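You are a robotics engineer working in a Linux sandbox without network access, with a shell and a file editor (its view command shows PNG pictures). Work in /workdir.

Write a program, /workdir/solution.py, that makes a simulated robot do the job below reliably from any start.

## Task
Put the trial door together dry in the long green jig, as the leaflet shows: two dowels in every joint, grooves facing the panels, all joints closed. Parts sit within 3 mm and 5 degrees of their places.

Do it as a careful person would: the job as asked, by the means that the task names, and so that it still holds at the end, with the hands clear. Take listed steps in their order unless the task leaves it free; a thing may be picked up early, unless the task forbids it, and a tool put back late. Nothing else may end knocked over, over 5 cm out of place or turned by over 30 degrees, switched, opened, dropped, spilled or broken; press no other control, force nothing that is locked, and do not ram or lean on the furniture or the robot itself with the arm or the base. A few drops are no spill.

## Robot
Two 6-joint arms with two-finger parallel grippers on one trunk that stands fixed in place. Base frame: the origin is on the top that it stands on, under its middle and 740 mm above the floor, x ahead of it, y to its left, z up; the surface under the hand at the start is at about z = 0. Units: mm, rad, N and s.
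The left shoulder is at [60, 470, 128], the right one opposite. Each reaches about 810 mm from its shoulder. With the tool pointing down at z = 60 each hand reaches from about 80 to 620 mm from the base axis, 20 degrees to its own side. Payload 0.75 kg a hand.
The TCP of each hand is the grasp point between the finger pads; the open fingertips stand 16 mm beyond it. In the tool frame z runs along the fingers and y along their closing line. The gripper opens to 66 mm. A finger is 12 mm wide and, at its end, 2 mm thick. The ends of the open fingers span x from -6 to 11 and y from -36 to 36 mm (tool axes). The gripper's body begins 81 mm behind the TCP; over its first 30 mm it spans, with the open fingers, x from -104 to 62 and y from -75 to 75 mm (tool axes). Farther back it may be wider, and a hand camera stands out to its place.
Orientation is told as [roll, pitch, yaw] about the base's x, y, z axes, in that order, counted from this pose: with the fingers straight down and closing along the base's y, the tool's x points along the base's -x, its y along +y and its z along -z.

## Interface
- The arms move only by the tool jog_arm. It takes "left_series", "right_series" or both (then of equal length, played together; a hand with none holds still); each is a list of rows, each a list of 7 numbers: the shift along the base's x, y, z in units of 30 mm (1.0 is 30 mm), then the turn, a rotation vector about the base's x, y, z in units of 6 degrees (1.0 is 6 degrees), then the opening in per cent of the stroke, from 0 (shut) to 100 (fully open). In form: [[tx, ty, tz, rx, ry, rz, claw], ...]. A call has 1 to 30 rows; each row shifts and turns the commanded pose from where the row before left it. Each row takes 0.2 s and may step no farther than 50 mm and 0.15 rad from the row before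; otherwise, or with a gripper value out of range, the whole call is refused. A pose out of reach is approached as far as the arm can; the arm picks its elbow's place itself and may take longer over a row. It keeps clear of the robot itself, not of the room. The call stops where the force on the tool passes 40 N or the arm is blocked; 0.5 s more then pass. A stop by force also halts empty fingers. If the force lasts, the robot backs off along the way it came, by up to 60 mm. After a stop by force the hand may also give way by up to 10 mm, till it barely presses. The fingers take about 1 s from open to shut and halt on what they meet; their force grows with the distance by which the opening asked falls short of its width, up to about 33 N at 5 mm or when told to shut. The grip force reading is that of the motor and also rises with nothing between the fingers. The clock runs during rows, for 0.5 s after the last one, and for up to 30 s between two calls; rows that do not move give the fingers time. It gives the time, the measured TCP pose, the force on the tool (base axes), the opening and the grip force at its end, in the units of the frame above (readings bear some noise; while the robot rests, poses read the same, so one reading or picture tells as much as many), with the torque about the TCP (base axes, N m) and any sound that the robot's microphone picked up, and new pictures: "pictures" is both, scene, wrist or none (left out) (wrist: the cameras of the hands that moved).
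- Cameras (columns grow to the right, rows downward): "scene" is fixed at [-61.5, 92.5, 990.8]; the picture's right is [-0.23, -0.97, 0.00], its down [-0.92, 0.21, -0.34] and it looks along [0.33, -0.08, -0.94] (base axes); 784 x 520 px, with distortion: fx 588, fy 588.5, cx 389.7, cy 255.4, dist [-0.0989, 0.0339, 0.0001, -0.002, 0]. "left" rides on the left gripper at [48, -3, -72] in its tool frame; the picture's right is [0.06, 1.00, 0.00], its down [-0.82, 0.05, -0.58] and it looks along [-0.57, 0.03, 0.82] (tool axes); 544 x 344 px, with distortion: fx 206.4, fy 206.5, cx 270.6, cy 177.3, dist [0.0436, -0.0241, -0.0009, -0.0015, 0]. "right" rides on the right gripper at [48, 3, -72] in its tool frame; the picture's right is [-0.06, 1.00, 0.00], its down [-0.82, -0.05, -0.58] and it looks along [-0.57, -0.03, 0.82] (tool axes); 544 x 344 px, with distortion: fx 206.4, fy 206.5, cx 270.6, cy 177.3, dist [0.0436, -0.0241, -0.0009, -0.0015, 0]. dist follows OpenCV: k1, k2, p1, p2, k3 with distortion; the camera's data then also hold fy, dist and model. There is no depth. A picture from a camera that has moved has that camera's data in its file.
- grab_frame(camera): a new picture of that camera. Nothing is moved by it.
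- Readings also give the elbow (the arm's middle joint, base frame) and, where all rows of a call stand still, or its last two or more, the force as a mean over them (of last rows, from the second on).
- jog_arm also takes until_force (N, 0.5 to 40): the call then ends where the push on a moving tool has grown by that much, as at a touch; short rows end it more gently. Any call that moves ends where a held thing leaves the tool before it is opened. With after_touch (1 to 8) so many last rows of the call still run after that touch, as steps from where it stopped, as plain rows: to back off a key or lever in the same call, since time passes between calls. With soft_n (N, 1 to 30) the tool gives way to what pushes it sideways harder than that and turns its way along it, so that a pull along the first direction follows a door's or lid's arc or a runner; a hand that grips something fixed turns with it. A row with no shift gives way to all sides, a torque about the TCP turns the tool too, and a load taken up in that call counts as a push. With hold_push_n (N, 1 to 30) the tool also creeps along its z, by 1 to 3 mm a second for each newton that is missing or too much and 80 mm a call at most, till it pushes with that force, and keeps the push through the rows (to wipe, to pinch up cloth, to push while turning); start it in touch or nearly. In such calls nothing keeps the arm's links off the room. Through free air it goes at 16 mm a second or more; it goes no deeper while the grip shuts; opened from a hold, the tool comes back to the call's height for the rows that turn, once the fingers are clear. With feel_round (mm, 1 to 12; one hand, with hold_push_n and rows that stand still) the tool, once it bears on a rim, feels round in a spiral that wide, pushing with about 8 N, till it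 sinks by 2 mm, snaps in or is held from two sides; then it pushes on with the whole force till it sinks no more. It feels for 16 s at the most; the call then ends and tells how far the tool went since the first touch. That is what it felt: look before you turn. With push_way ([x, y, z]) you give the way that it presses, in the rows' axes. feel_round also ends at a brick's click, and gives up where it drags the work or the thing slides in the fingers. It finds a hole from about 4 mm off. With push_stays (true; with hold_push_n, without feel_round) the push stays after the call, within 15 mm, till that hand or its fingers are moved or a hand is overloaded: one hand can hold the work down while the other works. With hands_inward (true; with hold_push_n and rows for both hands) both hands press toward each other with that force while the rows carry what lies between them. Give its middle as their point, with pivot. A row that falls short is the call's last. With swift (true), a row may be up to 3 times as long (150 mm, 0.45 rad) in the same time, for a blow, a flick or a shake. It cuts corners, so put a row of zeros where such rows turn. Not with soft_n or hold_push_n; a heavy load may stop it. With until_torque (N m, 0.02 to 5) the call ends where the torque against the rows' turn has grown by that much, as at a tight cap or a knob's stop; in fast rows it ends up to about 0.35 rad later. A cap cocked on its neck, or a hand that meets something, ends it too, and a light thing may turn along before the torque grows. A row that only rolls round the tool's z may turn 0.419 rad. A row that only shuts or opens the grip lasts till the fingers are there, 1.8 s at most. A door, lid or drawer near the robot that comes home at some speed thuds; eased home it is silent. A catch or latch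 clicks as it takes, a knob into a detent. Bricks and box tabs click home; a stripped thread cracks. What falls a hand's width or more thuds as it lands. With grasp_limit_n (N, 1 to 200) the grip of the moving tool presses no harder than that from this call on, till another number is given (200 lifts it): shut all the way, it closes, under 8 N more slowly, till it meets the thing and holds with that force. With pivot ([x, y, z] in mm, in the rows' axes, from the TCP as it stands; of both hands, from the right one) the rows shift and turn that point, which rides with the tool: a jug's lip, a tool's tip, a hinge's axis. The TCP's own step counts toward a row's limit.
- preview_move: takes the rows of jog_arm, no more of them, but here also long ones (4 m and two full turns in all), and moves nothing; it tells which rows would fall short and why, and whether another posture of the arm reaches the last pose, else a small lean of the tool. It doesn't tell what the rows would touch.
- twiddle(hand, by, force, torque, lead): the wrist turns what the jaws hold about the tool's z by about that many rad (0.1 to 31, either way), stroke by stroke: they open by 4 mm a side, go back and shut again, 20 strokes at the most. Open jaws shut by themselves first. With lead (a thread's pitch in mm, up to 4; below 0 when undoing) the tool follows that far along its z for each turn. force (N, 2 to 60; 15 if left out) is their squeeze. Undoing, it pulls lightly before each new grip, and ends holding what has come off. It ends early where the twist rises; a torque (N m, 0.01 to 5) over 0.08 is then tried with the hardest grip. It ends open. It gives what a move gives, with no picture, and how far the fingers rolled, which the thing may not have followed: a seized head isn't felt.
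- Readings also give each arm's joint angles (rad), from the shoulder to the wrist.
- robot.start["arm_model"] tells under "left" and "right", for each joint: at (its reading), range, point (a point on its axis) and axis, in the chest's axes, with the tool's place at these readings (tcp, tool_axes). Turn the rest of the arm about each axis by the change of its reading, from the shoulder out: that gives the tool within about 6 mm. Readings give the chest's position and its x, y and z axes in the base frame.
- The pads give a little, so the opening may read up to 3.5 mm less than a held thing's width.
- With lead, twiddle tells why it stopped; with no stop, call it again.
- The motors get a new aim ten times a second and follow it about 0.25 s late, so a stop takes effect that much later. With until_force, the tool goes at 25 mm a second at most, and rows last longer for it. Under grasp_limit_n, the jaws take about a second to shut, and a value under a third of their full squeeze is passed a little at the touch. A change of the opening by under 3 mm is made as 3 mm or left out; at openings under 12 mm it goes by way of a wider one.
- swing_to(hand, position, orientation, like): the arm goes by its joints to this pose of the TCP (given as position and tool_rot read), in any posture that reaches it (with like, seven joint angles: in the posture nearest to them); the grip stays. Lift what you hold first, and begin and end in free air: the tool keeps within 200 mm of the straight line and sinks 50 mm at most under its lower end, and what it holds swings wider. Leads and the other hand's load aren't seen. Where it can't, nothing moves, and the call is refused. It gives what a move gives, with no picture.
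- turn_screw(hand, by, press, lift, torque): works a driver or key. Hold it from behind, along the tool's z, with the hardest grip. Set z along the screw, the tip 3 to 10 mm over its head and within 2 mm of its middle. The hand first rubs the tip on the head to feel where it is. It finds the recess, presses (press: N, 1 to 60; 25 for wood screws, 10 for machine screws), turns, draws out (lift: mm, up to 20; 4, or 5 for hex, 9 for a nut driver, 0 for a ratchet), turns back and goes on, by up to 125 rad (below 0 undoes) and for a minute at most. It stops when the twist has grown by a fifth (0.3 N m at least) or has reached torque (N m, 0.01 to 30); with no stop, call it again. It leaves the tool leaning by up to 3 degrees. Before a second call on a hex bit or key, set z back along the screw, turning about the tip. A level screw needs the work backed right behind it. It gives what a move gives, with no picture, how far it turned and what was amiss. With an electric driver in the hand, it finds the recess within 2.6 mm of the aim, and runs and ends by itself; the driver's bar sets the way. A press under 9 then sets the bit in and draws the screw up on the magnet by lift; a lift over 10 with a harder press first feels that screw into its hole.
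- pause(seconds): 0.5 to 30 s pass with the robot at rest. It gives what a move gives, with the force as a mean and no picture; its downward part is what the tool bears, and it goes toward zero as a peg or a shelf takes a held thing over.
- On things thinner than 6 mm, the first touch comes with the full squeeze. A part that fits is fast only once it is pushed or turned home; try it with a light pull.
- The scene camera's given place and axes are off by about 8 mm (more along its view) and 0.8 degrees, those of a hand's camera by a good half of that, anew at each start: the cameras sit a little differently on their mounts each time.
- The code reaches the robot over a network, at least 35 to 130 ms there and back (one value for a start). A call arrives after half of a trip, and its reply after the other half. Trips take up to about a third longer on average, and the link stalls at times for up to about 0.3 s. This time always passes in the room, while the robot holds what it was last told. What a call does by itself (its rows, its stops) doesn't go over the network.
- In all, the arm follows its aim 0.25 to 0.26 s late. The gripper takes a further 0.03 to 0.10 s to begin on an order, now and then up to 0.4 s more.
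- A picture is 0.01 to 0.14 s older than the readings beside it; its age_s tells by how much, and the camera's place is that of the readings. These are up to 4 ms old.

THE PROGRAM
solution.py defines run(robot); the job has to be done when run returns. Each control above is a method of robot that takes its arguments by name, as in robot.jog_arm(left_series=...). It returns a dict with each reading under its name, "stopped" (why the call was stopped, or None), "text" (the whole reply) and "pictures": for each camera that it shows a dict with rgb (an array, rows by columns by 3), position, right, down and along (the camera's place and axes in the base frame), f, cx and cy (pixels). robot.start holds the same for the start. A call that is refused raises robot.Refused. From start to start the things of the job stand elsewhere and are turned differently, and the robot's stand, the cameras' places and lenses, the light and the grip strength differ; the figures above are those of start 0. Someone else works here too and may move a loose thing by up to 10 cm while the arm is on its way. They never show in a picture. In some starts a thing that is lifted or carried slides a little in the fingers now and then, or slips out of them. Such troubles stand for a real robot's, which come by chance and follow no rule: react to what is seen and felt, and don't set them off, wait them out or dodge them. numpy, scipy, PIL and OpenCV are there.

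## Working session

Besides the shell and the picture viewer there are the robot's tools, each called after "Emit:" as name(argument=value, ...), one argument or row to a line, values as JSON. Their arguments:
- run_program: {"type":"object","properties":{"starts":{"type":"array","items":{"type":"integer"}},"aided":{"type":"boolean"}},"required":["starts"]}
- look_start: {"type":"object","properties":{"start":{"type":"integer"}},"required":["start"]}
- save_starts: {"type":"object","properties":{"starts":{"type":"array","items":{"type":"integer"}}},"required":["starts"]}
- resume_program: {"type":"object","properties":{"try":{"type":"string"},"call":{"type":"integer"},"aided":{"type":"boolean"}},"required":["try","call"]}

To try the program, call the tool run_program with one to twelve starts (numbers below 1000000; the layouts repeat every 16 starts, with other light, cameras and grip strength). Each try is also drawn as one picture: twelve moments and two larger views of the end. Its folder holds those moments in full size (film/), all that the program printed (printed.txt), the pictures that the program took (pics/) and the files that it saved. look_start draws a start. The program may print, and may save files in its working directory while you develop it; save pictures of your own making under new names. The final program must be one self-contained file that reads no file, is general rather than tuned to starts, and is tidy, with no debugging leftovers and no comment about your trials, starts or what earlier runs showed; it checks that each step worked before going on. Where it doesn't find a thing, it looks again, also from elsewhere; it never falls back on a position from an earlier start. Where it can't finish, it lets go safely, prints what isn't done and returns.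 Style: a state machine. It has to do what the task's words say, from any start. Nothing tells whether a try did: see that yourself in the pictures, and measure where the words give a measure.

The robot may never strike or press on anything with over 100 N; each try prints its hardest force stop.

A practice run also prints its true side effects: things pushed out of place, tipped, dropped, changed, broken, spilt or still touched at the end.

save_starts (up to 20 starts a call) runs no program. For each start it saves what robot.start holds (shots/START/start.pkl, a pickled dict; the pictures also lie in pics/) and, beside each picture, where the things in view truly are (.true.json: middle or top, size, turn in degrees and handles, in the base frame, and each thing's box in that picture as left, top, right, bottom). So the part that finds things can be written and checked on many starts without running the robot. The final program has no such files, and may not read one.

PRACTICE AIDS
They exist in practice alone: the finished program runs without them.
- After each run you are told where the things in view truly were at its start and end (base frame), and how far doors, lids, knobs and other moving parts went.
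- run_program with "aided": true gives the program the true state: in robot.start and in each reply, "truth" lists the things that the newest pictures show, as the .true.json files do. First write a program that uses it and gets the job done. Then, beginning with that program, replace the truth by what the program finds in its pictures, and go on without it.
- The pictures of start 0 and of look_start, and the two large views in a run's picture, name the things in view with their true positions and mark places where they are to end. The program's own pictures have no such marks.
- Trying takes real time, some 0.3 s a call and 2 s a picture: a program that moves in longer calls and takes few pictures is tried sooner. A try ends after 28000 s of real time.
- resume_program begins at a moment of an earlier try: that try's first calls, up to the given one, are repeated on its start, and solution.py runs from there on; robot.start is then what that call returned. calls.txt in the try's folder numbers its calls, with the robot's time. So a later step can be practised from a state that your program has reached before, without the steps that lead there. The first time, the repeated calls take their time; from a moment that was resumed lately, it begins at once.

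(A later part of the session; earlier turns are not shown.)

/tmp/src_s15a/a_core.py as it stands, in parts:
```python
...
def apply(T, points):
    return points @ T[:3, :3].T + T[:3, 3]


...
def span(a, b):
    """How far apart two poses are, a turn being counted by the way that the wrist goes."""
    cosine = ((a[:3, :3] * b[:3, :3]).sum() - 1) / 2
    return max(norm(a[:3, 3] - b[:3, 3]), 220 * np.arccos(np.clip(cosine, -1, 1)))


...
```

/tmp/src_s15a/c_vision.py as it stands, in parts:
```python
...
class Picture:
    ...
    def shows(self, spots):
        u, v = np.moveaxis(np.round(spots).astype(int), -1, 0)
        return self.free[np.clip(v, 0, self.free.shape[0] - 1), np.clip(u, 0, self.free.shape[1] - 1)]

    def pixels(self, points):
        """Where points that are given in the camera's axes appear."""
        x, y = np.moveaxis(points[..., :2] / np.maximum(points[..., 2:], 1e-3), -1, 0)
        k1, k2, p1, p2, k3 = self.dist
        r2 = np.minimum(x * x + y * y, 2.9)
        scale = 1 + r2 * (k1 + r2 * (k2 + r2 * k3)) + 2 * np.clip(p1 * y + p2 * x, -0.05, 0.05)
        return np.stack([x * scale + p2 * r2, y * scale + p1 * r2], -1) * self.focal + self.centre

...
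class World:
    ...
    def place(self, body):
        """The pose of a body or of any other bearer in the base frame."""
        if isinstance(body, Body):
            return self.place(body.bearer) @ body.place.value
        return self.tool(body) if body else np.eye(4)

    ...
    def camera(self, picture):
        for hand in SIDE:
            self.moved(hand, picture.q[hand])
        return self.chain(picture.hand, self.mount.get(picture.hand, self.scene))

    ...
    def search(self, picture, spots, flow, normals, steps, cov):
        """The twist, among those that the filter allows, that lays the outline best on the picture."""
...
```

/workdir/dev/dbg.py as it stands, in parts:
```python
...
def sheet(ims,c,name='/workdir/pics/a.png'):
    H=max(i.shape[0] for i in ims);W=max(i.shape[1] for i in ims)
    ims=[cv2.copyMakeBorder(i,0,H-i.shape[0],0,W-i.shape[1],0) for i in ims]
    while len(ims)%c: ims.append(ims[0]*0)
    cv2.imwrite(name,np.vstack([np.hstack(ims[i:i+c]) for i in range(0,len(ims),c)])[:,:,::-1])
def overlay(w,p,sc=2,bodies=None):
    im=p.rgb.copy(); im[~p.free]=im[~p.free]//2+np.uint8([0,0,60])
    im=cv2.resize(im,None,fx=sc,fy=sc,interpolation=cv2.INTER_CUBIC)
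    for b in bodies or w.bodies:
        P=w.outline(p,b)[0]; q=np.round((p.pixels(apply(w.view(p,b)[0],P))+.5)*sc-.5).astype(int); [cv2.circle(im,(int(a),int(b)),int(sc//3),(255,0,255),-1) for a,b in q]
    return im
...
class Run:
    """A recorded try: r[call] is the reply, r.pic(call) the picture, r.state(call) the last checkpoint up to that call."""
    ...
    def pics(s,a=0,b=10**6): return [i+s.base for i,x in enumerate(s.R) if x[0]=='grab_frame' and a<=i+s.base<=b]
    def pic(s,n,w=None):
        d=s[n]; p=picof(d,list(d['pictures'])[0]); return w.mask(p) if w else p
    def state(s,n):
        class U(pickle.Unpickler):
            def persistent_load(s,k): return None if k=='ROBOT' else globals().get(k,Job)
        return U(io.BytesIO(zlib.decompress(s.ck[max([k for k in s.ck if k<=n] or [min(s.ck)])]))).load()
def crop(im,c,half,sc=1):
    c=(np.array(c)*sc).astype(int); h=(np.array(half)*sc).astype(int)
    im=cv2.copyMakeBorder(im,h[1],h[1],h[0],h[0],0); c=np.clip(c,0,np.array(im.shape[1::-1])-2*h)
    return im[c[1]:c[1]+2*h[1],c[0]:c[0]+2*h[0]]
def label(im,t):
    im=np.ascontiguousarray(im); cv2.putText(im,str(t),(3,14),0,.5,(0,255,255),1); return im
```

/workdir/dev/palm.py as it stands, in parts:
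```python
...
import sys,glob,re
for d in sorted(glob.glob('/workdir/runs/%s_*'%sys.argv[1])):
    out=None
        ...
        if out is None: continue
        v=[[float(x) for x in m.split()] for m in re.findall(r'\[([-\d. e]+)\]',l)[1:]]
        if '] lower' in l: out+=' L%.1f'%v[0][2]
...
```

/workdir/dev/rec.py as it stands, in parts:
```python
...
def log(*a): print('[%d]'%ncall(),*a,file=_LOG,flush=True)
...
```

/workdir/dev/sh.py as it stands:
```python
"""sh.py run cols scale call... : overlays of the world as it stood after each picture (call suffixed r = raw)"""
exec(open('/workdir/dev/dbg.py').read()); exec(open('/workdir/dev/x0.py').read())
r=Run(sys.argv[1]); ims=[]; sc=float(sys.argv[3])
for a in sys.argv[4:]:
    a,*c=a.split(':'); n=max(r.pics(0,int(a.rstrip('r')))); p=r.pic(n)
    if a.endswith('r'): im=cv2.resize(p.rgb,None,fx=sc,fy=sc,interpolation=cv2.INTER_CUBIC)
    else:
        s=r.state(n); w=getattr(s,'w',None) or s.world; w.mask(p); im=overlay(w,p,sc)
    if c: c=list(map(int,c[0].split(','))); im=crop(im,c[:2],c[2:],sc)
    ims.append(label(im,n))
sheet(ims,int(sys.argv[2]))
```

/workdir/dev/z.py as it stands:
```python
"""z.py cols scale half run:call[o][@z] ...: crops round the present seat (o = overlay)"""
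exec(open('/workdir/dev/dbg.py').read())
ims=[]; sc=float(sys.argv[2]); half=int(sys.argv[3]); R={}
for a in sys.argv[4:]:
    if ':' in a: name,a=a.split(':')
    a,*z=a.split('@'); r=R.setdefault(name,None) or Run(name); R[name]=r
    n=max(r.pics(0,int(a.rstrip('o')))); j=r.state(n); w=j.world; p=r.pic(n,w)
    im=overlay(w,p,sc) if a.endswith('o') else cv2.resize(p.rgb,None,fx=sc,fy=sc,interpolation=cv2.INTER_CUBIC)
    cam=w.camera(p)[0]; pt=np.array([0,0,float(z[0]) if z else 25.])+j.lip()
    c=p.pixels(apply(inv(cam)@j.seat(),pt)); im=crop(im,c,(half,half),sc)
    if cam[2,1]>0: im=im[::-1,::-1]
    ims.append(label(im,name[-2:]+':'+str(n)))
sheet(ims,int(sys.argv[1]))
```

```bash
cd /workdir && dev/lr 045_start48 672 800 | grep -v "nudge\| grip\|look part\|width" | cut -c1-110 | head -90; python3 dev/z.py 6 3 42 045_start48:716o 717o 750o 751o 798o 799o 716 717 750 751 798 799
```

```text
[672] look [0.94 0.81 0.91]
[672] wider 6.0 5 0.7
[672] look load 0.7
[672] held [-0.1 -4.51 2.98 -7.12 0.39 0.02]
[672] ## poise dowel under the muntin t=1088
[679] look [0.93 0.82 0.92]
[679] look load 0.66
[679] align [ 0.14 -0.32 0.58 -0.91 -0.01 -0.2 ]
[679] ## lower dowel under the muntin t=1096
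[680] lower [ 2.17 -0.15 15.37 -0.49 -0.17 -0.26] [-0.54 -1.46 5.19]
[681] lower () [ 1.98 0.17 15.37 -0.5 -0.16 -0.26] [-4.83 -8.26 8.03]
[682] lower (1.2, 1.2, 0.0) [ 0.42 -0.1 9.26 -1.21 0.21 -0.1 ] [-3.22 -5.33 2.57]
[682] ## push dowel under the muntin t=1106
[684] ## release dowel under the muntin t=1109
[686] ## press dowel under the muntin t=1113
[689] touch right 3.0 0.0 [-0.68 0.68 -1.68]
[690] press 10 [0.8 1.1] r [1.4 0.86 2.35] [ 3. 4. 18.]
[691] press 14 [0.8 1.1] r [1.65 0.51 2.34] [-2. -4. 18.]
[692] press 18 [0.8 1.1] r [1.42 0.61 2.4 ] [-3. -7. 19.]
[694] left at [1.18 0.55 2.62] 0.0
[696] ## check dowel under the muntin t=1144
[696] RESULT dowel under the muntin [0. 0. 0. 0. 0. 0.] 1 0.9
[696] ## choose dowel under the muntin t=1144
[696] ## reach dowel under the right stile t=1144
[698] look [0.89 0.89]
[698] ## grasp dowel under the right stile t=1148
[700] ## hoist dowel under the right stile t=1153
[703] look [0.9 0.85]
[703] wider 6.0 5 0.6
[703] look load 0.6
[703] held 55 [ 0.14 0.88 1.89 1.41 -0.14 0. ]
[703] ## carry dowel under the right stile t=1157
[705] watch left 180 45 82 12
[708] look [0.91 0.83 0.69]
[708] look load 0.93
[708] held [ 0.1 0.76 1.87 1.84 -0.07 0. ]
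[708] ## poise dowel under the right stile t=1164
[711] look [0.92 0.83 0.74]
[711] look load 0.94
[711] align [ 0.41 0.03 0.1 -0.63 0.75 -0.22]
[711] ## lower dowel under the right stile t=1166
[712] lower [ 0.95 0.79 13.13 -0.37 0.51 -0.2 ] [0.29 0.52 2.96]
[713] lower () [ 0.65 0.63 12.11 -0.49 0.62 -0.2 ] [-0.29 -0.36 7.25]
[713] ## push dowel under the right stile t=1171
[715] ## release dowel under the right stile t=1174
[717] ## press dowel under the right stile t=1177
[720] touch right 3.0 0.0 [-0.26 0.34 2.24]
[721] press 10 [0.8 1.1] r [ 0.28 -0.72 11.68] [-0. -2. 13.]
[722] press 14 [0.8 1.1] r [ 0.77 -0.64 11.39] [-2. -5. 17.]
[723] press 18 [0.8 1.1] r [ 1.3 -1.15 11.47] [-2. -4. 20.]
[724] press 21 [0.8 1.1] r [ 1.5 -0.6 11.46] [ 3. 1. 25.]
[725] press 24 [0.8 1.1] r [ 0.37 -1.66 11.15] [-4. -7. 24.]
[726] press 27 [0.8 1.1] r [-0.11 -1.3 11.14] [-0. -3. 32.]
[727] press 28 [0.8 1.1] r [ 0.58 -0.47 11.22] [ 3. -1. 35.]
[728] press 28 [0.8 1.1] r [-0.16 -0.22 11.54] [-1. -4. 29.]
[729] press 28 [0.8 1.1] r [-0.24 -0.65 11.54] [ 0. -3. 30.]
[730] press 28 [0.8 1.1] r [ 0.29 -0.65 11.4 ] [ 1. -3. 30.]
[731] press 28 [0.8 1.1] r [ 0.37 -0.87 11.41] [-1. -4. 30.]
[732] press 28 [0.8 1.1] r [ 0.8 -0.98 11.25] [ 3. -1. 36.]
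[733] press 28 [0.8 1.1] r [ 1.23 -1.26 11.12] [ 4. -1. 31.]
[734] press 28 [0.8 1.1] r [ 0.01 -1.74 11.1 ] [ 2. -2. 30.]
[735] press 28 [0.8 1.1] r [-2.15 -1.37 11.29] [-2. -5. 27.]
[736] press 28 [0.8 1.1] r [-0.21 -1.02 11.18] [ 0. -4. 31.]
[737] press 28 [0.8 1.1] r [ 0.89 -1.69 11.23] [-0. -5. 27.]
[738] press 28 [0.8 1.1] r [ 0.92 -2.19 10.98] [ 2. -3. 29.]
[739] press 28 [0.8 1.1] r [ 1. -2.03 10.97] [ 4. -1. 30.]
[740] press 28 [0.8 1.1] r [-1.03 -1.76 11.09] [-0. -5. 27.]
[742] left at [-0.47 -0.8 11.21] 0.0
[744] TROUBLE press the part does not go home
[744] ## revisit dowel under the right stile t=1316
[744] ## check dowel under the right stile t=1316
[744] RESULT dowel under the right stile [-0. 0. 10.09 0. 0. 0. ] 1 -0.3
[744] TROUBLE check the part is not home
[744] ## regrip dowel under the right stile t=1316
[749] ## lift dowel under the right stile t=1325
[753] look [0.91 0.83 0.58]
[753] look load 0.61
[753] ## poise dowel under the right stile t=1328
[755] look [0.89 0.83 0.63]
[755] look load 0.45
[755] align [-0.12 -0.27 0.15 -0.2 0.66 -0.95]
[755] ## lower dowel under the right stile t=1328
[756] lower [-0.66 -0.53 9.87 -0.31 0.87 -0.94] [-2.4 -2.98 2.22]
[757] lower () [-0.54 -0.47 10.03 -0.36 0.86 -0.89] [-3.76 -4.24 8.95]
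[757] ## push dowel under the right stile t=1333
[759] ## release dowel under the right stile t=1336
[761] ## press dowel under the right stile t=1340
[765] touch right 3.0 0.0 [-0.34 -0.12 1.97]
[766] press 10 [0.8 1.1] r [ 0.28 0.56 11.79] [-0. -1. 17.]
[767] press 14 [0.8 1.1] r [ 0.53 0.13 11.43] [-1. -2. 17.]
```

View /workdir/pics/a.png

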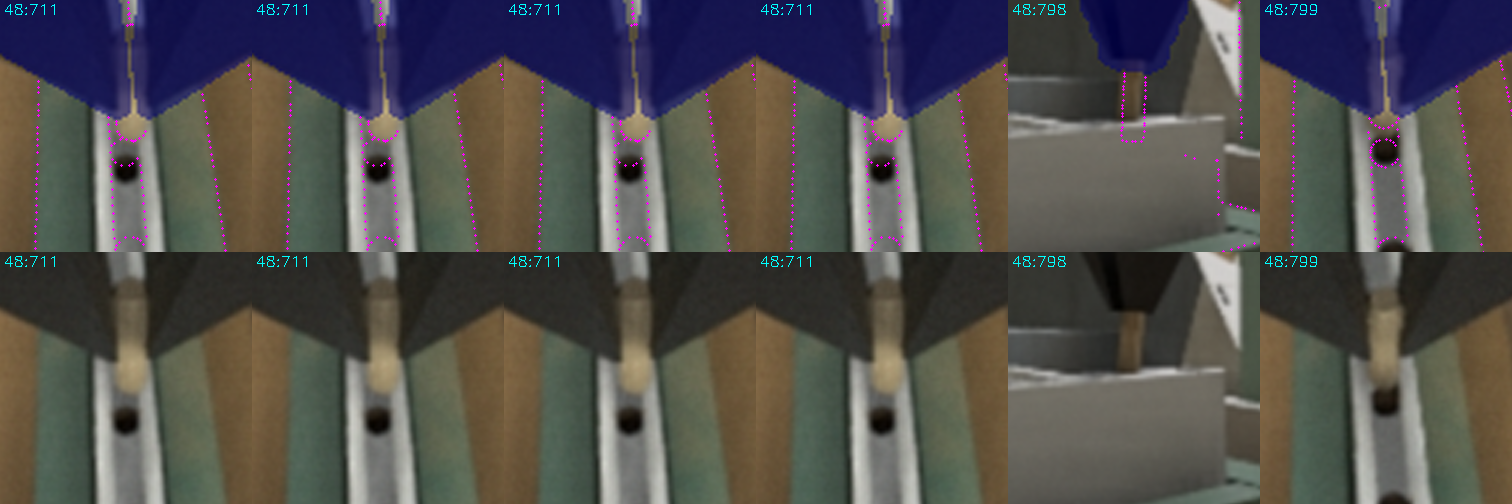

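```bash
cd /workdir && grep RESULT runs/045_start59/log.txt | tail -n 7; dev/lr 045_start59 325 745 | grep -v "nudge\|look part\|width\|##\|look load" | cut -c1-110 | awk '/grip/{g=$0; next} {if(g){print g; g=""} print}' | tail -n 125
```

```text
[307]   RESULT dowel under the right stile [0. 0. 0. 0. 0. 0.] 1 0.1
[346]   RESULT left stile [ 0.29 -0.04 14.61  0.01  0.09 -0.08] 0.96 0.4
[361]   RESULT left stile [-0.33 -0.09  0.32  0.07 -0.07 -0.06] 0.97 -0.2
[402]   RESULT left panel [-1.75  2.   -1.34 -0.26 -0.54  0.03] 0.95 -1.7
[446]   RESULT muntin [-0.82  0.84  6.65 -0.29 -0.3  -0.19] 0.85 -0.9
[459]   RESULT muntin [ 0.26 -0.03  0.24  0.01  0.08 -0.09] 0.88 0.2
[506]   RESULT right panel [-0.04  0.12  0.8   0.06 -0.04  0.03] 0.71 -0.1
[506] look door 0.71
[506] RESULT right panel [-0.04 0.12 0.8 0.06 -0.04 0.03] 0.71 -0.1
[506] grip left 12 5 48 5.8 44
[512] look [0.77 0.77]
[518] look [0.81 0.79]
[518] held 55 [-0. -0.19 0.04 -0.08 0. -0. ]
[521] watch right 180 45 60 12
[525] look [0.91 0.74 0.78 0.84 0.63 0.92]
[525] held [-0.56 0.18 0.41 -0.07 0.17 -0.51]
[529] look [0.91 0.68 0.72 0.77 0.7 0.73]
[529] align [-0.28 0.33 -1.03 0.27 0.39 -0.5 ]
[532] slid blind [ 0.08 3.81 28.11 3.48 0. 0.13] [ 8.8 -14.1 2.86]
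[534] look [0.9 0.72 0.72 0.78 0.59 0.97]
[534] slid [ 0.84 1.62 27.78 2.64 -0.08 0.08] aside -1.6 5.3
[537] look [0.9 0.7 0.77 0.78 0.78 0.97]
[537] align [ 0.36 -0.1 1.62 0.29 -0.16 0.35]
[538] lower [ 0.8 -0.87 19.62 1.84 -0.1 0.39] [-5.62 8.78 -1.32]
[539] lower () [ 0.53 -1.5 19.44 1.76 -0.02 0.41] [ 1.03 -0.01 9.32]
[540] lower (1.2, 1.2, 0.0) [ 0.04 -3.24 19.42 1.63 0.12 0.31] [-2.18 3.06 5.66]
[540] TROUBLE lower the part does not enter
[544] wider 118.0 5 0.92
[544] look [0.89 0.75 0.72 0.87 0.61 0.92]
[554] wider 118.0 5 0.91
[554] look [0.91 0.73 0.77 0.9 0.77 0.91]
[554] align [-0.52 -0.16 -0.88 0.69 0.12 0.08]
[555] lower [-0.37 -2.27 19.87 1.51 0.1 0.09] [ 2.25 -2.54 6.53]
[556] lower () [-0.18 -3.69 19.36 1.26 0.12 0.1 ] [0.86 0.05 9.04]
[557] lower (1.2, 1.2, 0.0) [ 0.51 -5.22 19.25 1.03 0.12 0.33] [-3.23 4.54 5.48]
[557] TROUBLE lower the part does not enter
[561] look [0.91 0.73 0.76 0.84 0.79 0.79]
[571] look [0.91 0.73 0.77 0.84 0.69 0.96]
[571] align [-0.02 -0.74 -1. 0.14 0.21 -0.2 ]
[576] look [0.9 0.75 0.77 0.87 0.67 0.94]
[576] align [ 0.18 -0.7 -1.1 0.03 0.15 -0.17]
[581] look [0.9 0.77 0.76 0.87 0.77 0.86]
[581] align [ 0.02 -0.45 -0.87 -0.14 -0.02 -0.37]
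[582] lower [-0.23 -1.7 20.81 0.96 -0.09 -0.51] [0.01 0.76 2.77]
[583] lower () [-0.07 -1.84 19.5 1.01 -0.06 -0.47] [-1.75 4.08 6.28]
[584] lower (1.2, 1.2, 0.0) [-0.44 -3.54 19.07 0.86 0.14 -0.51] [-2.15 2.74 6.14]
[584] TROUBLE lower the part does not enter
[588] look [0.89 0.77 0.78 0.85 0.48 0.89]
[595] wider 118.0 -5 0.93
[595] look [0.91 0.75 0.69 0.88 0.76 0.93]
[595] align [-0.12 -0.05 -1.61 0.4 0.41 0.25]
[596] lower [-0.6 0.04 19.14 1.73 0.39 0.12] [-4.51 8.09 -0.63]
[597] lower () [-0.38 -0.9 18.96 1.6 0.41 0.15] [0.71 0.54 8.92]
[598] lower (1.2, 1.2, 0.0) [ 0.04 -2.05 18.93 1.4 0.62 0.44] [-2.98 4.12 6.3 ]
[598] TROUBLE lower the part does not enter
[602] look [0.88 0.75 0.77 0.86 0.52 0.94]
[608] look [0.88 0.75 0.77 0.78 0.33 0.85]
[608] align [ 0.04 -0.85 -1.79 0.29 0.41 0.78]
[611] wider 118.0 5 0.88
[611] look [0.9 0.76 0.68 0.91 0.79 0.88]
[611] align [-0.36 -0.78 -0.86 0.1 0.07 0.33]
[617] look [0.89 0.76 0.72 0.85 0.5 0.9 ]
[617] align [ 0.18 -0.9 -0.62 -0.09 -0. 0.06]
[621] look [0.89 0.71 0.76 0.83 0.45 0.92]
[621] align [-0.18 -0.38 -1.3 -0.35 0.15 0.32]
[622] lower [ 0.48 -0.13 19.63 0.77 -0.06 0.33] [0.31 0.19 3.24]
[623] lower () [ 0.66 -3.14 19.16 0.18 0.2 0.54] [ 0.98 -1.17 10.91]
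[624] lower (1.2, 1.2, 0.0) [ 0.43 -5.55 19.29 -0.22 0.39 0.8 ] [ 1.51 -2.34 8.94]
[624] TROUBLE lower the part does not enter
[628] look [0.89 0.73 0.76 0.91 0.52 0.95]
[633] look [0.89 0.74 0.77 0.83 0.46 0.94]
[633] align [ 0.54 -0.51 -0.93 0.29 -0.14 -0.11]
[634] lower [ 0.17 -0.14 18.73 1.62 -0.14 -0.24] [-1.55 2.91 2.16]
[635] lower () [ 0.33 -0.91 18.69 1.5 -0.14 -0.17] [0.93 0.48 8.81]
[636] lower (1.2, 1.2, 0.0) [ 0.29 -2.25 18.64 1.32 -0.01 -0.25] [-0.07 -0.09 7.23]
[636] TROUBLE lower the part does not enter
[640] look [0.89 0.74 0.77 0.81 0.55 0.95]
[646] look [0.89 0.77 0.73 0.9 0.45 0.87]
[646] align [-0.13 -0.46 -1.09 0.44 -0.19 0.65]
[647] lower [-0.03 0.05 18.96 1.72 -0.18 0.48] [-2.58 5.3 2.09]
[648] lower () [ 0.02 -0.9 18.95 1.54 -0.1 0.42] [-1.81 3.99 7.72]
[649] lower (1.2, 1.2, 0.0) [ 0.65 -4.21 18.66 1.06 0.1 0.66] [ 5.09 -7.57 13.65]
[649] TROUBLE lower the part does not enter
[653] look [0.89 0.77 0.73 0.76 0.38 0.81]
[660] look [0.89 0.72 0.75 0.83 0.3 0.97]
[660] align [-0.49 -0.52 -1.23 0.25 0.3 0.07]
[661] lower [-0.67 0.13 18.92 1.43 0.06 -0.33] [0.12 0.68 3.21]
[662] lower () [-0.39 -2.35 19.05 0.92 0.1 -0.23] [ 2.99 -3.12 12.07]
[663] lower (1.2, 1.2, 0.0) [ 0. -3.02 19.09 0.84 0.16 -0.24] [-3.57 4.03 3.78]
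[663] TROUBLE lower the part does not enter
[667] look [0.91 0.73 0.74 0.88 0.37 0.95]
[668] slid blind [-1.51 5.65 25.83 1.5 0.1 0.02] [ 2.79 -6.92 -1.8 ]
[670] look [0.9 0.75 0.78 0.85 0.42 0.94]
[670] slid [-0.67 0.92 25.32 -0.16 0.01 0.07] aside -0.9 -1.3
[674] wider 118.0 -5 0.92
[674] look [0.9 0.74 0.74 0.83 0.36 0.92]
[674] align [ 0.75 -0.02 0.05 -0.69 -0.16 1. ]
[677] look [0.9 0.75 0.75 0.82 0.47 0.92]
[677] align [ 0.63 0.18 -0.28 -0.46 -0.54 0.95]
[678] lower [ 0.8 0.98 19.42 0.8 -0.57 0.78] [-0.83 2.04 2.92]
[679] lower () [ 1.09 0.36 19.4 0.69 -0.55 0.86] [-1.07 3.88 7.51]
[680] lower (1.2, 1.2, 0.0) [ 0.93 -1.41 19.09 0.43 -0.31 0.92] [ 1.32 -1.19 8.89]
[680] TROUBLE lower the part does not enter
[684] look [0.9 0.7 0.77 0.91 0.61 0.94]
[691] look [0.9 0.71 0.72 0.86 0.43 0.93]
[691] align [-0.01 -0.07 -2.24 0.06 -0.06 0.63]
[701] look [0.9 0.73 0.75 0.86 0.41 0.94]
[701] align [-0.02 -0.24 -2.2 -0.02 -0.07 0.63]
[708] look [0.9 0.77 0.73 0.84 0.45 0.94]
[708] align [ 0.13 -0.31 -2.04 -0.05 -0.06 0.82]
[709] lower [-0.02 1.11 19.5 1.11 -0.21 0.58] [-0.2 0.85 2.92]
[710] lower () [-0.23 -1.13 18.76 0.71 -0.16 0.59] [-0.23 0.43 8.84]
[711] lower (1.2, 1.2, 0.0) [ 0.72 -3.03 18.85 0.42 -0.12 0.67] [ 0.82 -0.84 9.13]
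[711] TROUBLE lower the part does not enter
[715] look [0.91 0.72 0.77 0.87 0.59 0.82]
[720] look [0.9 0.75 0.76 0.81 0.5 0.95]
[720] align [-0.11 -1.27 -1.43 0.04 0.08 0.22]
[723] look [0.9 0.68 0.72 0.84 0.36 0.9 ]
[723] align [-0.07 -1.25 -0.92 -0.16 -0.3 -0.33]
[729] look [0.92 0.75 0.77 0.79 0.69 0.91]
[729] align [-0.3 -1.64 -0.45 -0.56 0.32 0.44]
[732] look [0.91 0.76 0.76 0.81 0.59 0.82]
[732] align [-0.26 -1.51 -0.68 -0.84 -0.03 -0.28]
[735] wider 118.0 -5 0.9
[735] look [0.91 0.75 0.77 0.84 0.48 0.9 ]
[735] align [ 0.03 -1.41 -0.7 -0.96 -0.17 0.2 ]
[736] lower [-0.37 -0.13 19.42 0.3 -0.1 0.06] [-4.02 5.96 0.32]
[737] lower () [-0.71 -0.87 19.34 0.2 -0.12 -0.18] [-0.13 1.06 8.23]
[738] lower (1.2, 1.2, 0.0) [-0.75 -1.65 18.86 0.13 0.02 -0.23] [-5.32 7.01 2.8 ]
[738] TROUBLE lower the part does not enter
[742] wider 118.0 25 0.97
[742] look [0.9 0.74 0.77 0.79 0.74 0.97]
```

```bash
cd /workdir && dev/lr 045_start59 225 307 | grep "lower\|press\|touch\|left at\|align" | grep -v "##" | cut -c1-110; python3 dev/z.py 3 5 48 045_start59:524o@8 543o@8 627o@8 524@8 543@8 627@8
```

```text
[242] align [-0.15 -0.06 0.98 -0.79 0.79 -0.06]
[243] lower [ 0.41 -0.09 12.36 -0.74 0.68 -0.1 ] [-2.91 -5.14 1.96]
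[244] lower () [ 0.53 -0.11 12.28 -0.73 0.68 -0.09] [-2.22 -2.85 8.94]
[252] touch right 3.0 0.0 [-0.39 1.24 2.42]
[253] press 10 [0.8 1.1] r [ 0.38 -0.11 13.22] [-3. -6. 12.]
[254] press 14 [0.8 1.1] r [-1.03 0.04 9.59] [-2. -4. 14.]
[255] press 18 [0.8 1.1] r [-0.98 -0.25 3.3 ] [-1. -0. 16.]
[256] press 18 [0.8 1.1] r [0.1 1.08 1.98] [-1. -2. 22.]
[257] press 18 [0.8 1.1] r [0.05 0.88 1.66] [-1. -1. 20.]
[259] left at [-0.38 1.1 1.89] 0.0
[283] align [-0.55 0.08 0.79 -0.73 0.82 -0.22]
[287] align [ 0.11 -0.33 0.91 -0.81 0.63 0.02]
[288] lower [ 0.84 0.53 12.79 -0.5 0.52 -0.09] [-1.08 -0.51 3.87]
[289] lower () [ 0.49 0.58 12.15 -0.42 0.61 -0.1 ] [-3.42 -4.09 7.72]
[299] touch right 3.0 0.0 [ 0.13 -0.71 1.9 ]
[300] press 10 [0.8 1.1] r [-0.86 0.53 10.37] [-3. -4. 7.]
[301] press 14 [0.8 1.1] r [-0.59 -0.05 4.3 ] [ 0. -0. 12.]
[302] press 14 [0.8 1.1] r [-0.73 -0.05 1.44] [-2. -4. 14.]
[303] press 18 [0.8 1.1] r [-0.1 0.29 1.61] [-3. -5. 21.]
[305] left at [-0.14 0.5 1.89] 0.0
```

View /workdir/pics/a.png

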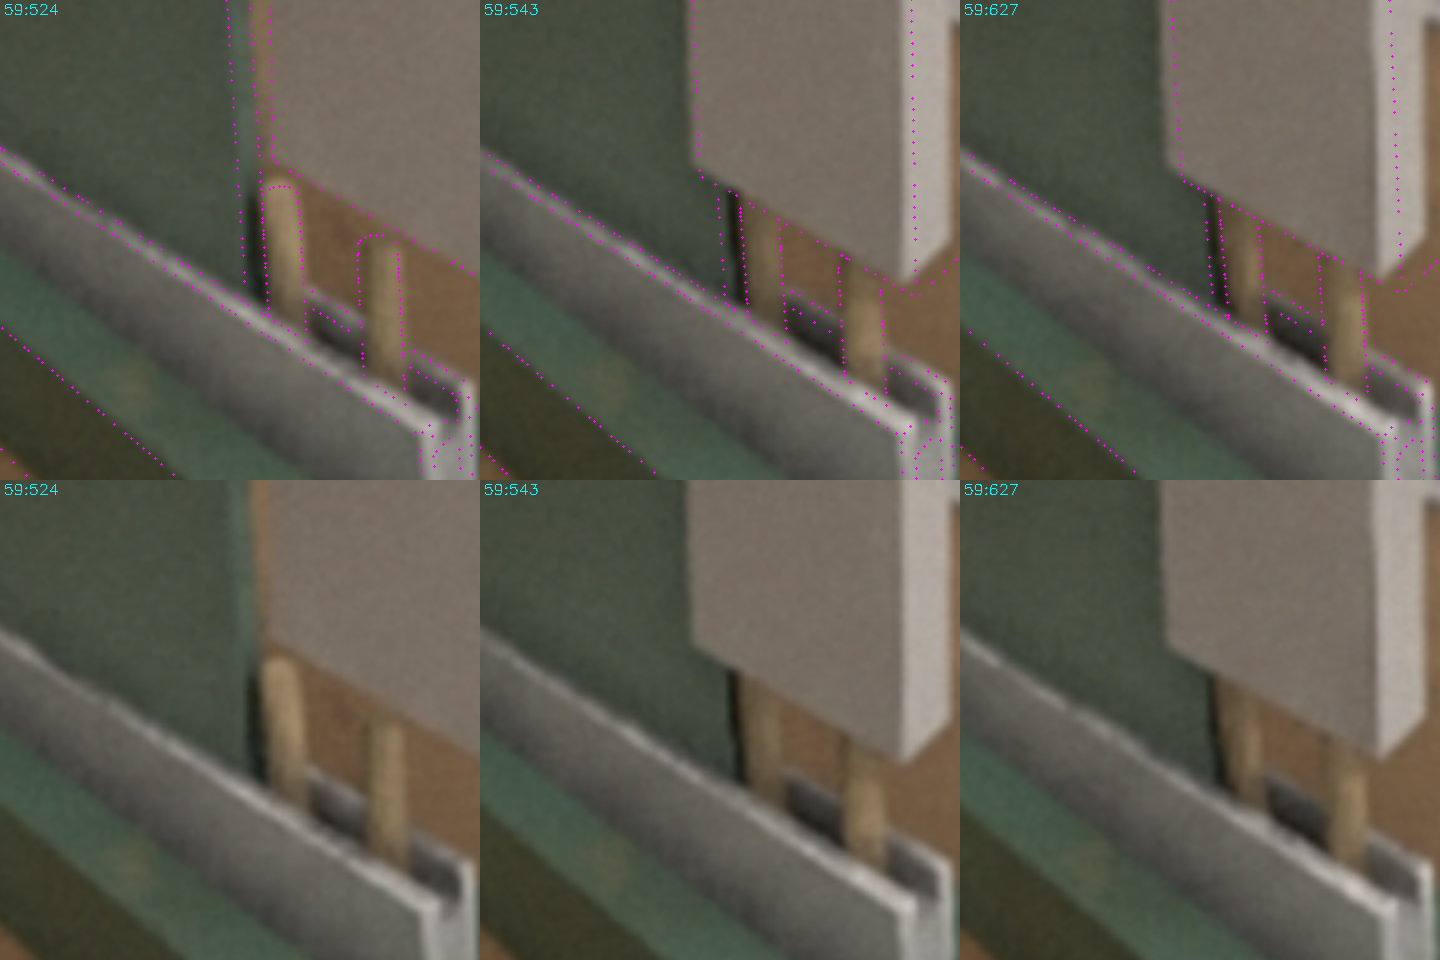

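```bash
cd /workdir && python3 dev/sh.py 045_start59 2 2.6 524:272,120,150,120 525:272,150,150,120 627:272,120,150,120 628:272,150,150,120
```

```text
(no output)
```

View /workdir/pics/a.png

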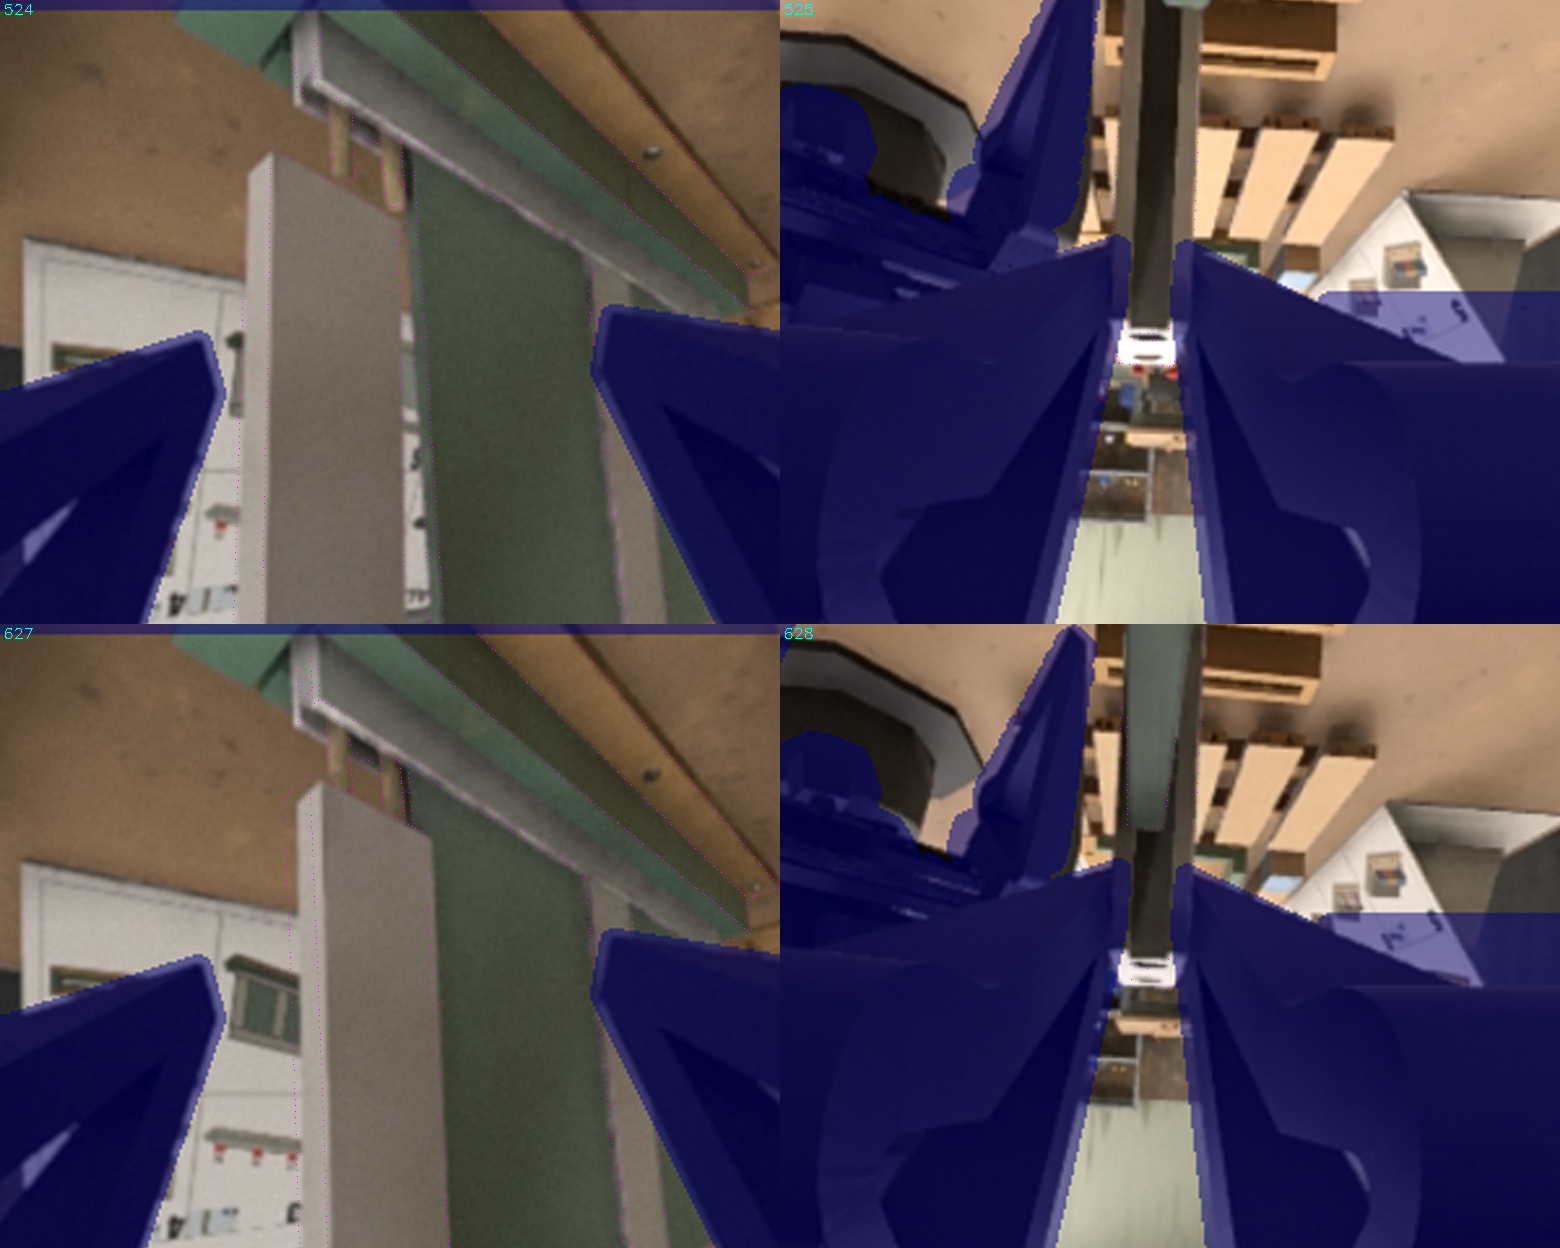

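```bash
cd /workdir && sed -i 's/j=r.state(n); w=j.world; p=r.pic(n,w)/j=r.state(n+(n+1 in r.pics(n,n+1))); w=j.world; p=r.pic(n,w)/' dev/z.py && sed -i 's/s=r.state(n);/s=r.state(n+(n+1 in r.pics(n,n+1)));/' dev/sh.py && cat > dev/spot.py <<'E'
"""spot.py run from to y z half scale [cols]: every picture's crop round a point on the bottom rail"""
exec(open('/workdir/dev/dbg.py').read())
r=Run(sys.argv[1]); a,b,y,z,half,sc=map(int,sys.argv[2:8]); ims=[]; last={}
for n in r.pics(a,b):
    j=r.state(n+(n+1 in r.pics(n,n+1))); w=j.world; p=r.pic(n,w); cam=w.camera(p)[0]
    P=apply(inv(cam)@w.place(j.done[0].body),np.array([0.,y,z])); c=p.pixels(P)
    if P[2]<20 or norm(P)>330 or not p.shows(c) or (p.hand in last and span(last[p.hand],cam)<15): continue
    last[p.hand]=cam
    im=crop(cv2.resize(p.rgb,None,fx=sc,fy=sc,interpolation=cv2.INTER_CUBIC),c,(half,half),sc); io_=crop(overlay(w,p,sc),c,(half,half),sc)
    if cam[2,1]>0: im=im[::-1,::-1]; io_=io_[::-1,::-1]
    ims.append(label(np.vstack([im,io_]),'%d %s'%(n,np.round(apply(inv(w.place(j.done[0].body)),cam[:3,3])-(0,y,z)))))
sheet(ims,int(sys.argv[8]) if len(sys.argv)>8 else 5)
E
python3 dev/spot.py 045_start59 270 530 -152 50 25 6
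```

```text
(no output)
```

View /workdir/pics/a.png

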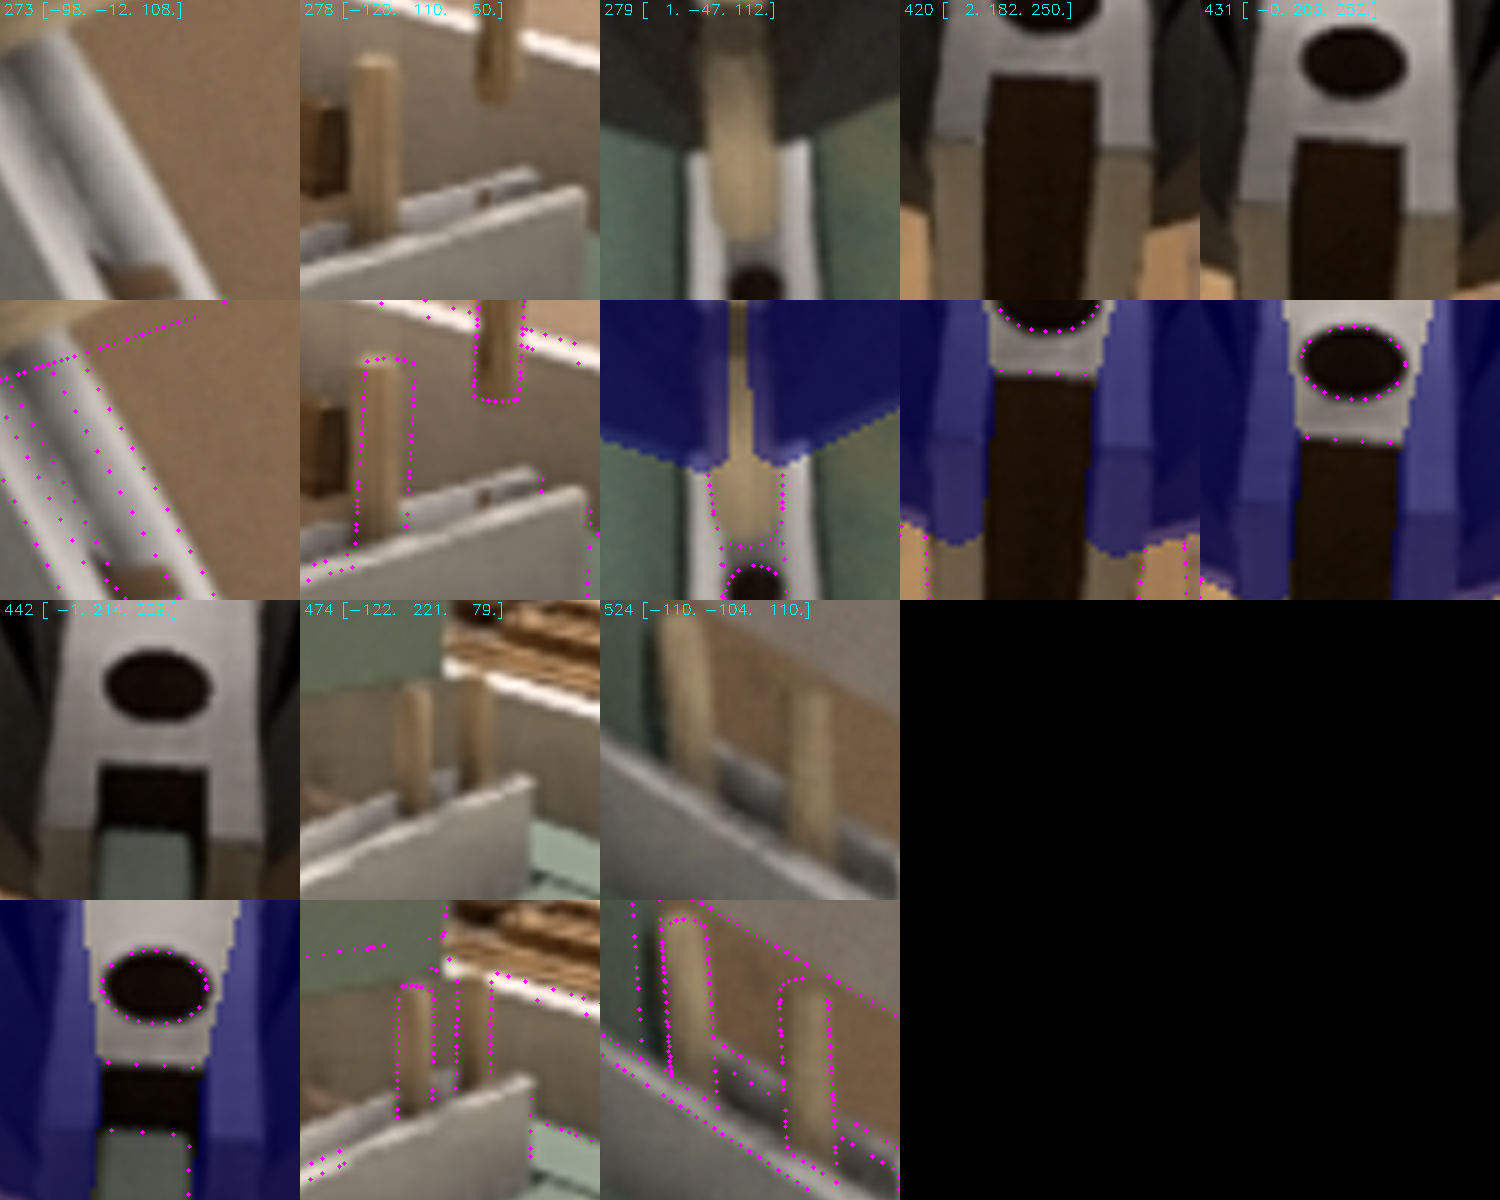

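```bash
cd /workdir; cat > dev/splay.py <<'E'
"""splay.py RUNNO...: lower dowels' press offsets along y against the uprights' tries"""
import sys,glob,re
for a in sys.argv[1:]:
  for d in sorted(glob.glob('/workdir/runs/%s_*'%a)):
    P={}; name=''
    for l in open(d+'/log.txt'):
        m=re.search(r'CHECKPOINT \w+ (.*) t=',l)
        if m: name=m[1]
        v=[[float(x) for x in m.split()] for m in re.findall(r'\[([-\d. e]+)\]',l)[1:]]
        if 'under' in name:
            k=name.split('the ')[1]
            if '] touch' in re.sub(' +',' ',l): t=v[0][1]
            if 'left at' in l: P[k]=P.get(k,'')+' (%4.1f %4.1f)'%(t,v[0][1])
        elif name in P:
            if re.search(r'\] +lower \[',l): P[name]+=' | %.1f,%.1f: %.1f'%tuple(v[0][:3])
            elif re.search(r'\] +lower \(',l): P[name]+=' %.1f'%v[0][2]
    for k in P:
        if '|' in P[k]: print(d[-2:],k[:6],P[k][:150])
E
python3 dev/splay.py 045 041 | sort -k2,2 -s
```

```text
49 left s  (-0.4 -0.8) (-0.7 -0.3) | -0.0,0.2: 18.3 16.9
50 left s  ( 0.2  0.1) ( 0.0  0.3) | 1.4,0.8: 18.9 17.9
51 left s  (-0.5 -0.7) ( 0.2 -0.1) | 0.4,-0.3: 19.4 18.5 18.2 | -0.5,0.6: 19.1 17.8
52 left s  ( 0.3 -0.2) ( 0.0  0.2) | 0.7,-0.3: 19.7 17.8
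53 left s  (-0.5 -0.5) (-0.2  0.1) | -0.1,-0.2: 17.4 15.8
54 left s  ( 0.0  0.0) ( 0.3  0.2) | 0.2,-0.1: 18.0 16.5
55 left s  ( 0.9 -0.9) (-0.1  0.2) | 0.1,0.2: 18.0 16.4
56 left s  (-0.2  0.2) (-0.9 -0.0) | -0.1,-0.3: 18.0 16.7
57 left s  (-0.5 -0.0) (-0.1  0.0) | 1.5,-1.4: 19.9 18.6 18.0
59 left s  (-0.6  0.2) ( 0.5 -0.3) | -0.3,0.2: 18.0 17.8
60 left s  ( 0.4  0.3) ( 0.2 -0.3) | 0.3,-0.5: 18.2 16.6
32 left s  (-0.0 -0.1) ( 0.7  0.3) | 0.8,-0.8: 18.6 18.1
33 left s  (-0.6 -0.1) (-0.3 -0.5) | 0.8,-0.5: 19.0 17.9
34 left s  (-0.0 -1.0) ( 0.6  0.1) | 1.4,0.1: 22.4 20.2 18.2
35 left s  ( 0.3 -0.4) (-0.2 -0.7) | 0.3,-0.3: 18.6 16.5
36 left s  (-0.1 -0.2) (-0.4  0.1) | 0.7,0.9: 18.9 17.8
37 left s  (-0.2  0.2) (-0.4  0.5) | -0.3,-0.2: 17.8 15.5
39 left s  ( 0.3  0.5) (-0.0  0.1) | 0.1,0.2: 18.2 16.4
40 left s  (-0.3  1.1) (-0.1 -0.0) | -0.2,-0.4: 17.9 17.4
44 left s  ( 0.7  0.0) (-0.1 -0.2) | 1.0,-0.1: 17.6 16.0
49 muntin  (-0.8 -0.9) (-0.3 -0.3) | -0.3,1.8: 20.6 20.5 19.3 | 0.4,-0.2: 21.1 18.4 17.5
50 muntin  ( 0.7  0.1) ( 0.2 -0.4) | 0.4,0.3: 20.7 18.0
51 muntin  ( 0.2  0.2) (-0.5 -0.7) | -0.2,-0.0: 20.9 18.2 16.4
52 muntin  (-0.1 -0.3) (-0.3 -0.1) | 0.8,0.1: 20.7 18.0
53 muntin  ( 0.4 -1.2) (-0.4  0.2) | -1.0,0.3: 20.6 20.5 20.2 | 0.5,-1.7: 19.9 19.6 17.9
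54 muntin  (-1.1 -0.1) (-0.7  0.8) | 1.0,-0.4: 20.8 18.1
55 muntin  ( 0.6  0.0) (-0.6 -0.7) | 0.3,-0.5: 18.2 17.5
56 muntin  (-0.0 -0.6) (-0.4  0.3) | 0.3,-0.4: 19.9 17.8
57 muntin  ( 0.2 -0.5) ( 1.0  0.5) | 0.3,-0.2: 19.8 17.7
59 muntin  ( 0.3 -0.5) ( 0.3 -0.0) | 1.5,-2.3: 18.6 15.3
60 muntin  ( 0.1 -0.3) (-0.5  0.1) | 0.5,-0.6: 19.2 18.0
32 muntin  (-0.0  0.1) ( 0.3 -0.4) | 0.2,-1.1: 21.9 17.7
33 muntin  ( 0.1 -0.3) ( 0.4 -0.0) | -0.0,-1.1: 18.2 15.6
34 muntin  ( 0.2  0.0) (-0.2  0.3) | -0.1,0.1: 18.6 15.5
35 muntin  (-0.9 -0.1) (-0.4  0.2) | 0.1,0.2: 18.7 16.2
36 muntin  (-0.4  0.0) (-0.6 -0.5) | 0.6,-0.9: 20.2 17.3
37 muntin  (-0.3  0.4) (-0.9 -0.4) | 0.7,-0.8: 18.2 16.0
39 muntin  ( 0.4 -0.1) ( 0.1  0.3) | 0.4,0.1: 18.1 18.0
40 muntin  (-1.0  0.7) (-1.1  0.2) | -0.2,-0.5: 19.5 16.7
44 muntin  (-0.2  0.2) ( 0.9 -0.2) | 1.3,1.5: 20.7 20.7 20.5 | -1.2,-0.8: 20.6 20.0 20.1 | 0.1,-1.4: 20.3 20.3 20.1 | -0.0,-0.7: 20.2 20.0 19.8 | 0.6,-0.8: 20.2
47 muntin  (-0.6  0.1) ( 0.3 -0.2) | 0.1,-0.2: 17.9 14.1
49 right   ( 0.7  0.6) ( 1.1 -0.1) | -0.3,-1.2: 20.9 17.5
50 right   ( 0.1  0.4) (-0.2  0.2) | -0.2,0.8: 17.5 15.9
51 right   (-0.0 -0.1) ( 0.7  0.8) | -0.6,-0.3: 18.0 17.1
52 right   ( 0.3  0.2) ( 0.6  0.7) | 0.9,-0.0: 17.9 14.7
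53 right   ( 0.5  0.1) (-0.4  0.7) | 0.9,-1.6: 20.4 20.4 20.1 | 1.0,-0.0: 18.5 17.2
54 right   ( 0.2  0.4) ( 0.4  0.4) | 1.2,-1.9: 20.3 17.8
55 right   (-0.6  0.1) (-0.0  0.6) | 1.3,-0.9: 20.9 17.6
56 right   ( 0.1 -0.4) ( 0.2  0.3) | 0.3,-0.3: 18.2 15.1
57 right   ( 0.1 -0.7) (-0.1 -0.0) | 0.5,0.2: 19.1 17.0
59 right   ( 1.2  1.1) (-0.7  0.5) | 0.8,-0.9: 19.6 19.4 19.4 | -0.4,-2.3: 19.9 19.4 19.2 | -0.2,-1.7: 20.8 19.5 19.1 | -0.6,0.0: 19.1 19.0 18.9 | 0.5,-0.1: 19.
60 right   ( 0.4  0.1) ( 0.3  0.3) | 0.9,-0.5: 21.0 17.8
32 right   ( 0.2 -0.3) ( 0.5 -0.5) | 1.2,-0.2: 19.0 15.5
33 right   (-0.9  0.6) ( 1.3 -0.2) | -0.4,-0.9: 16.7 14.2
34 right   ( 0.6  0.2) (-0.6 -0.4) | 0.4,0.4: 17.8 14.8
35 right   (-0.0  0.3) ( 0.4 -0.1) | -0.1,0.1: 18.4 18.5 15.5
36 right   ( 0.0  0.3) ( 0.3 -0.2) | 0.5,-0.1: 18.7 15.6
37 right   ( 0.9  0.4) ( 1.4  0.2) | 1.3,-0.0: 22.6 17.4
39 right   (-0.9 -0.1) (-0.1 -0.4) | 1.2,-1.6: 17.8 16.1
40 right   ( 0.6 -0.2) ( 0.8 -0.1) | 1.1,-1.3: 20.5 18.1
47 right   (-0.2 -0.4) ( 0.4  0.3) | -0.7,-1.5: 20.0 20.0 19.9 | 0.5,1.2: 18.5 15.2
```

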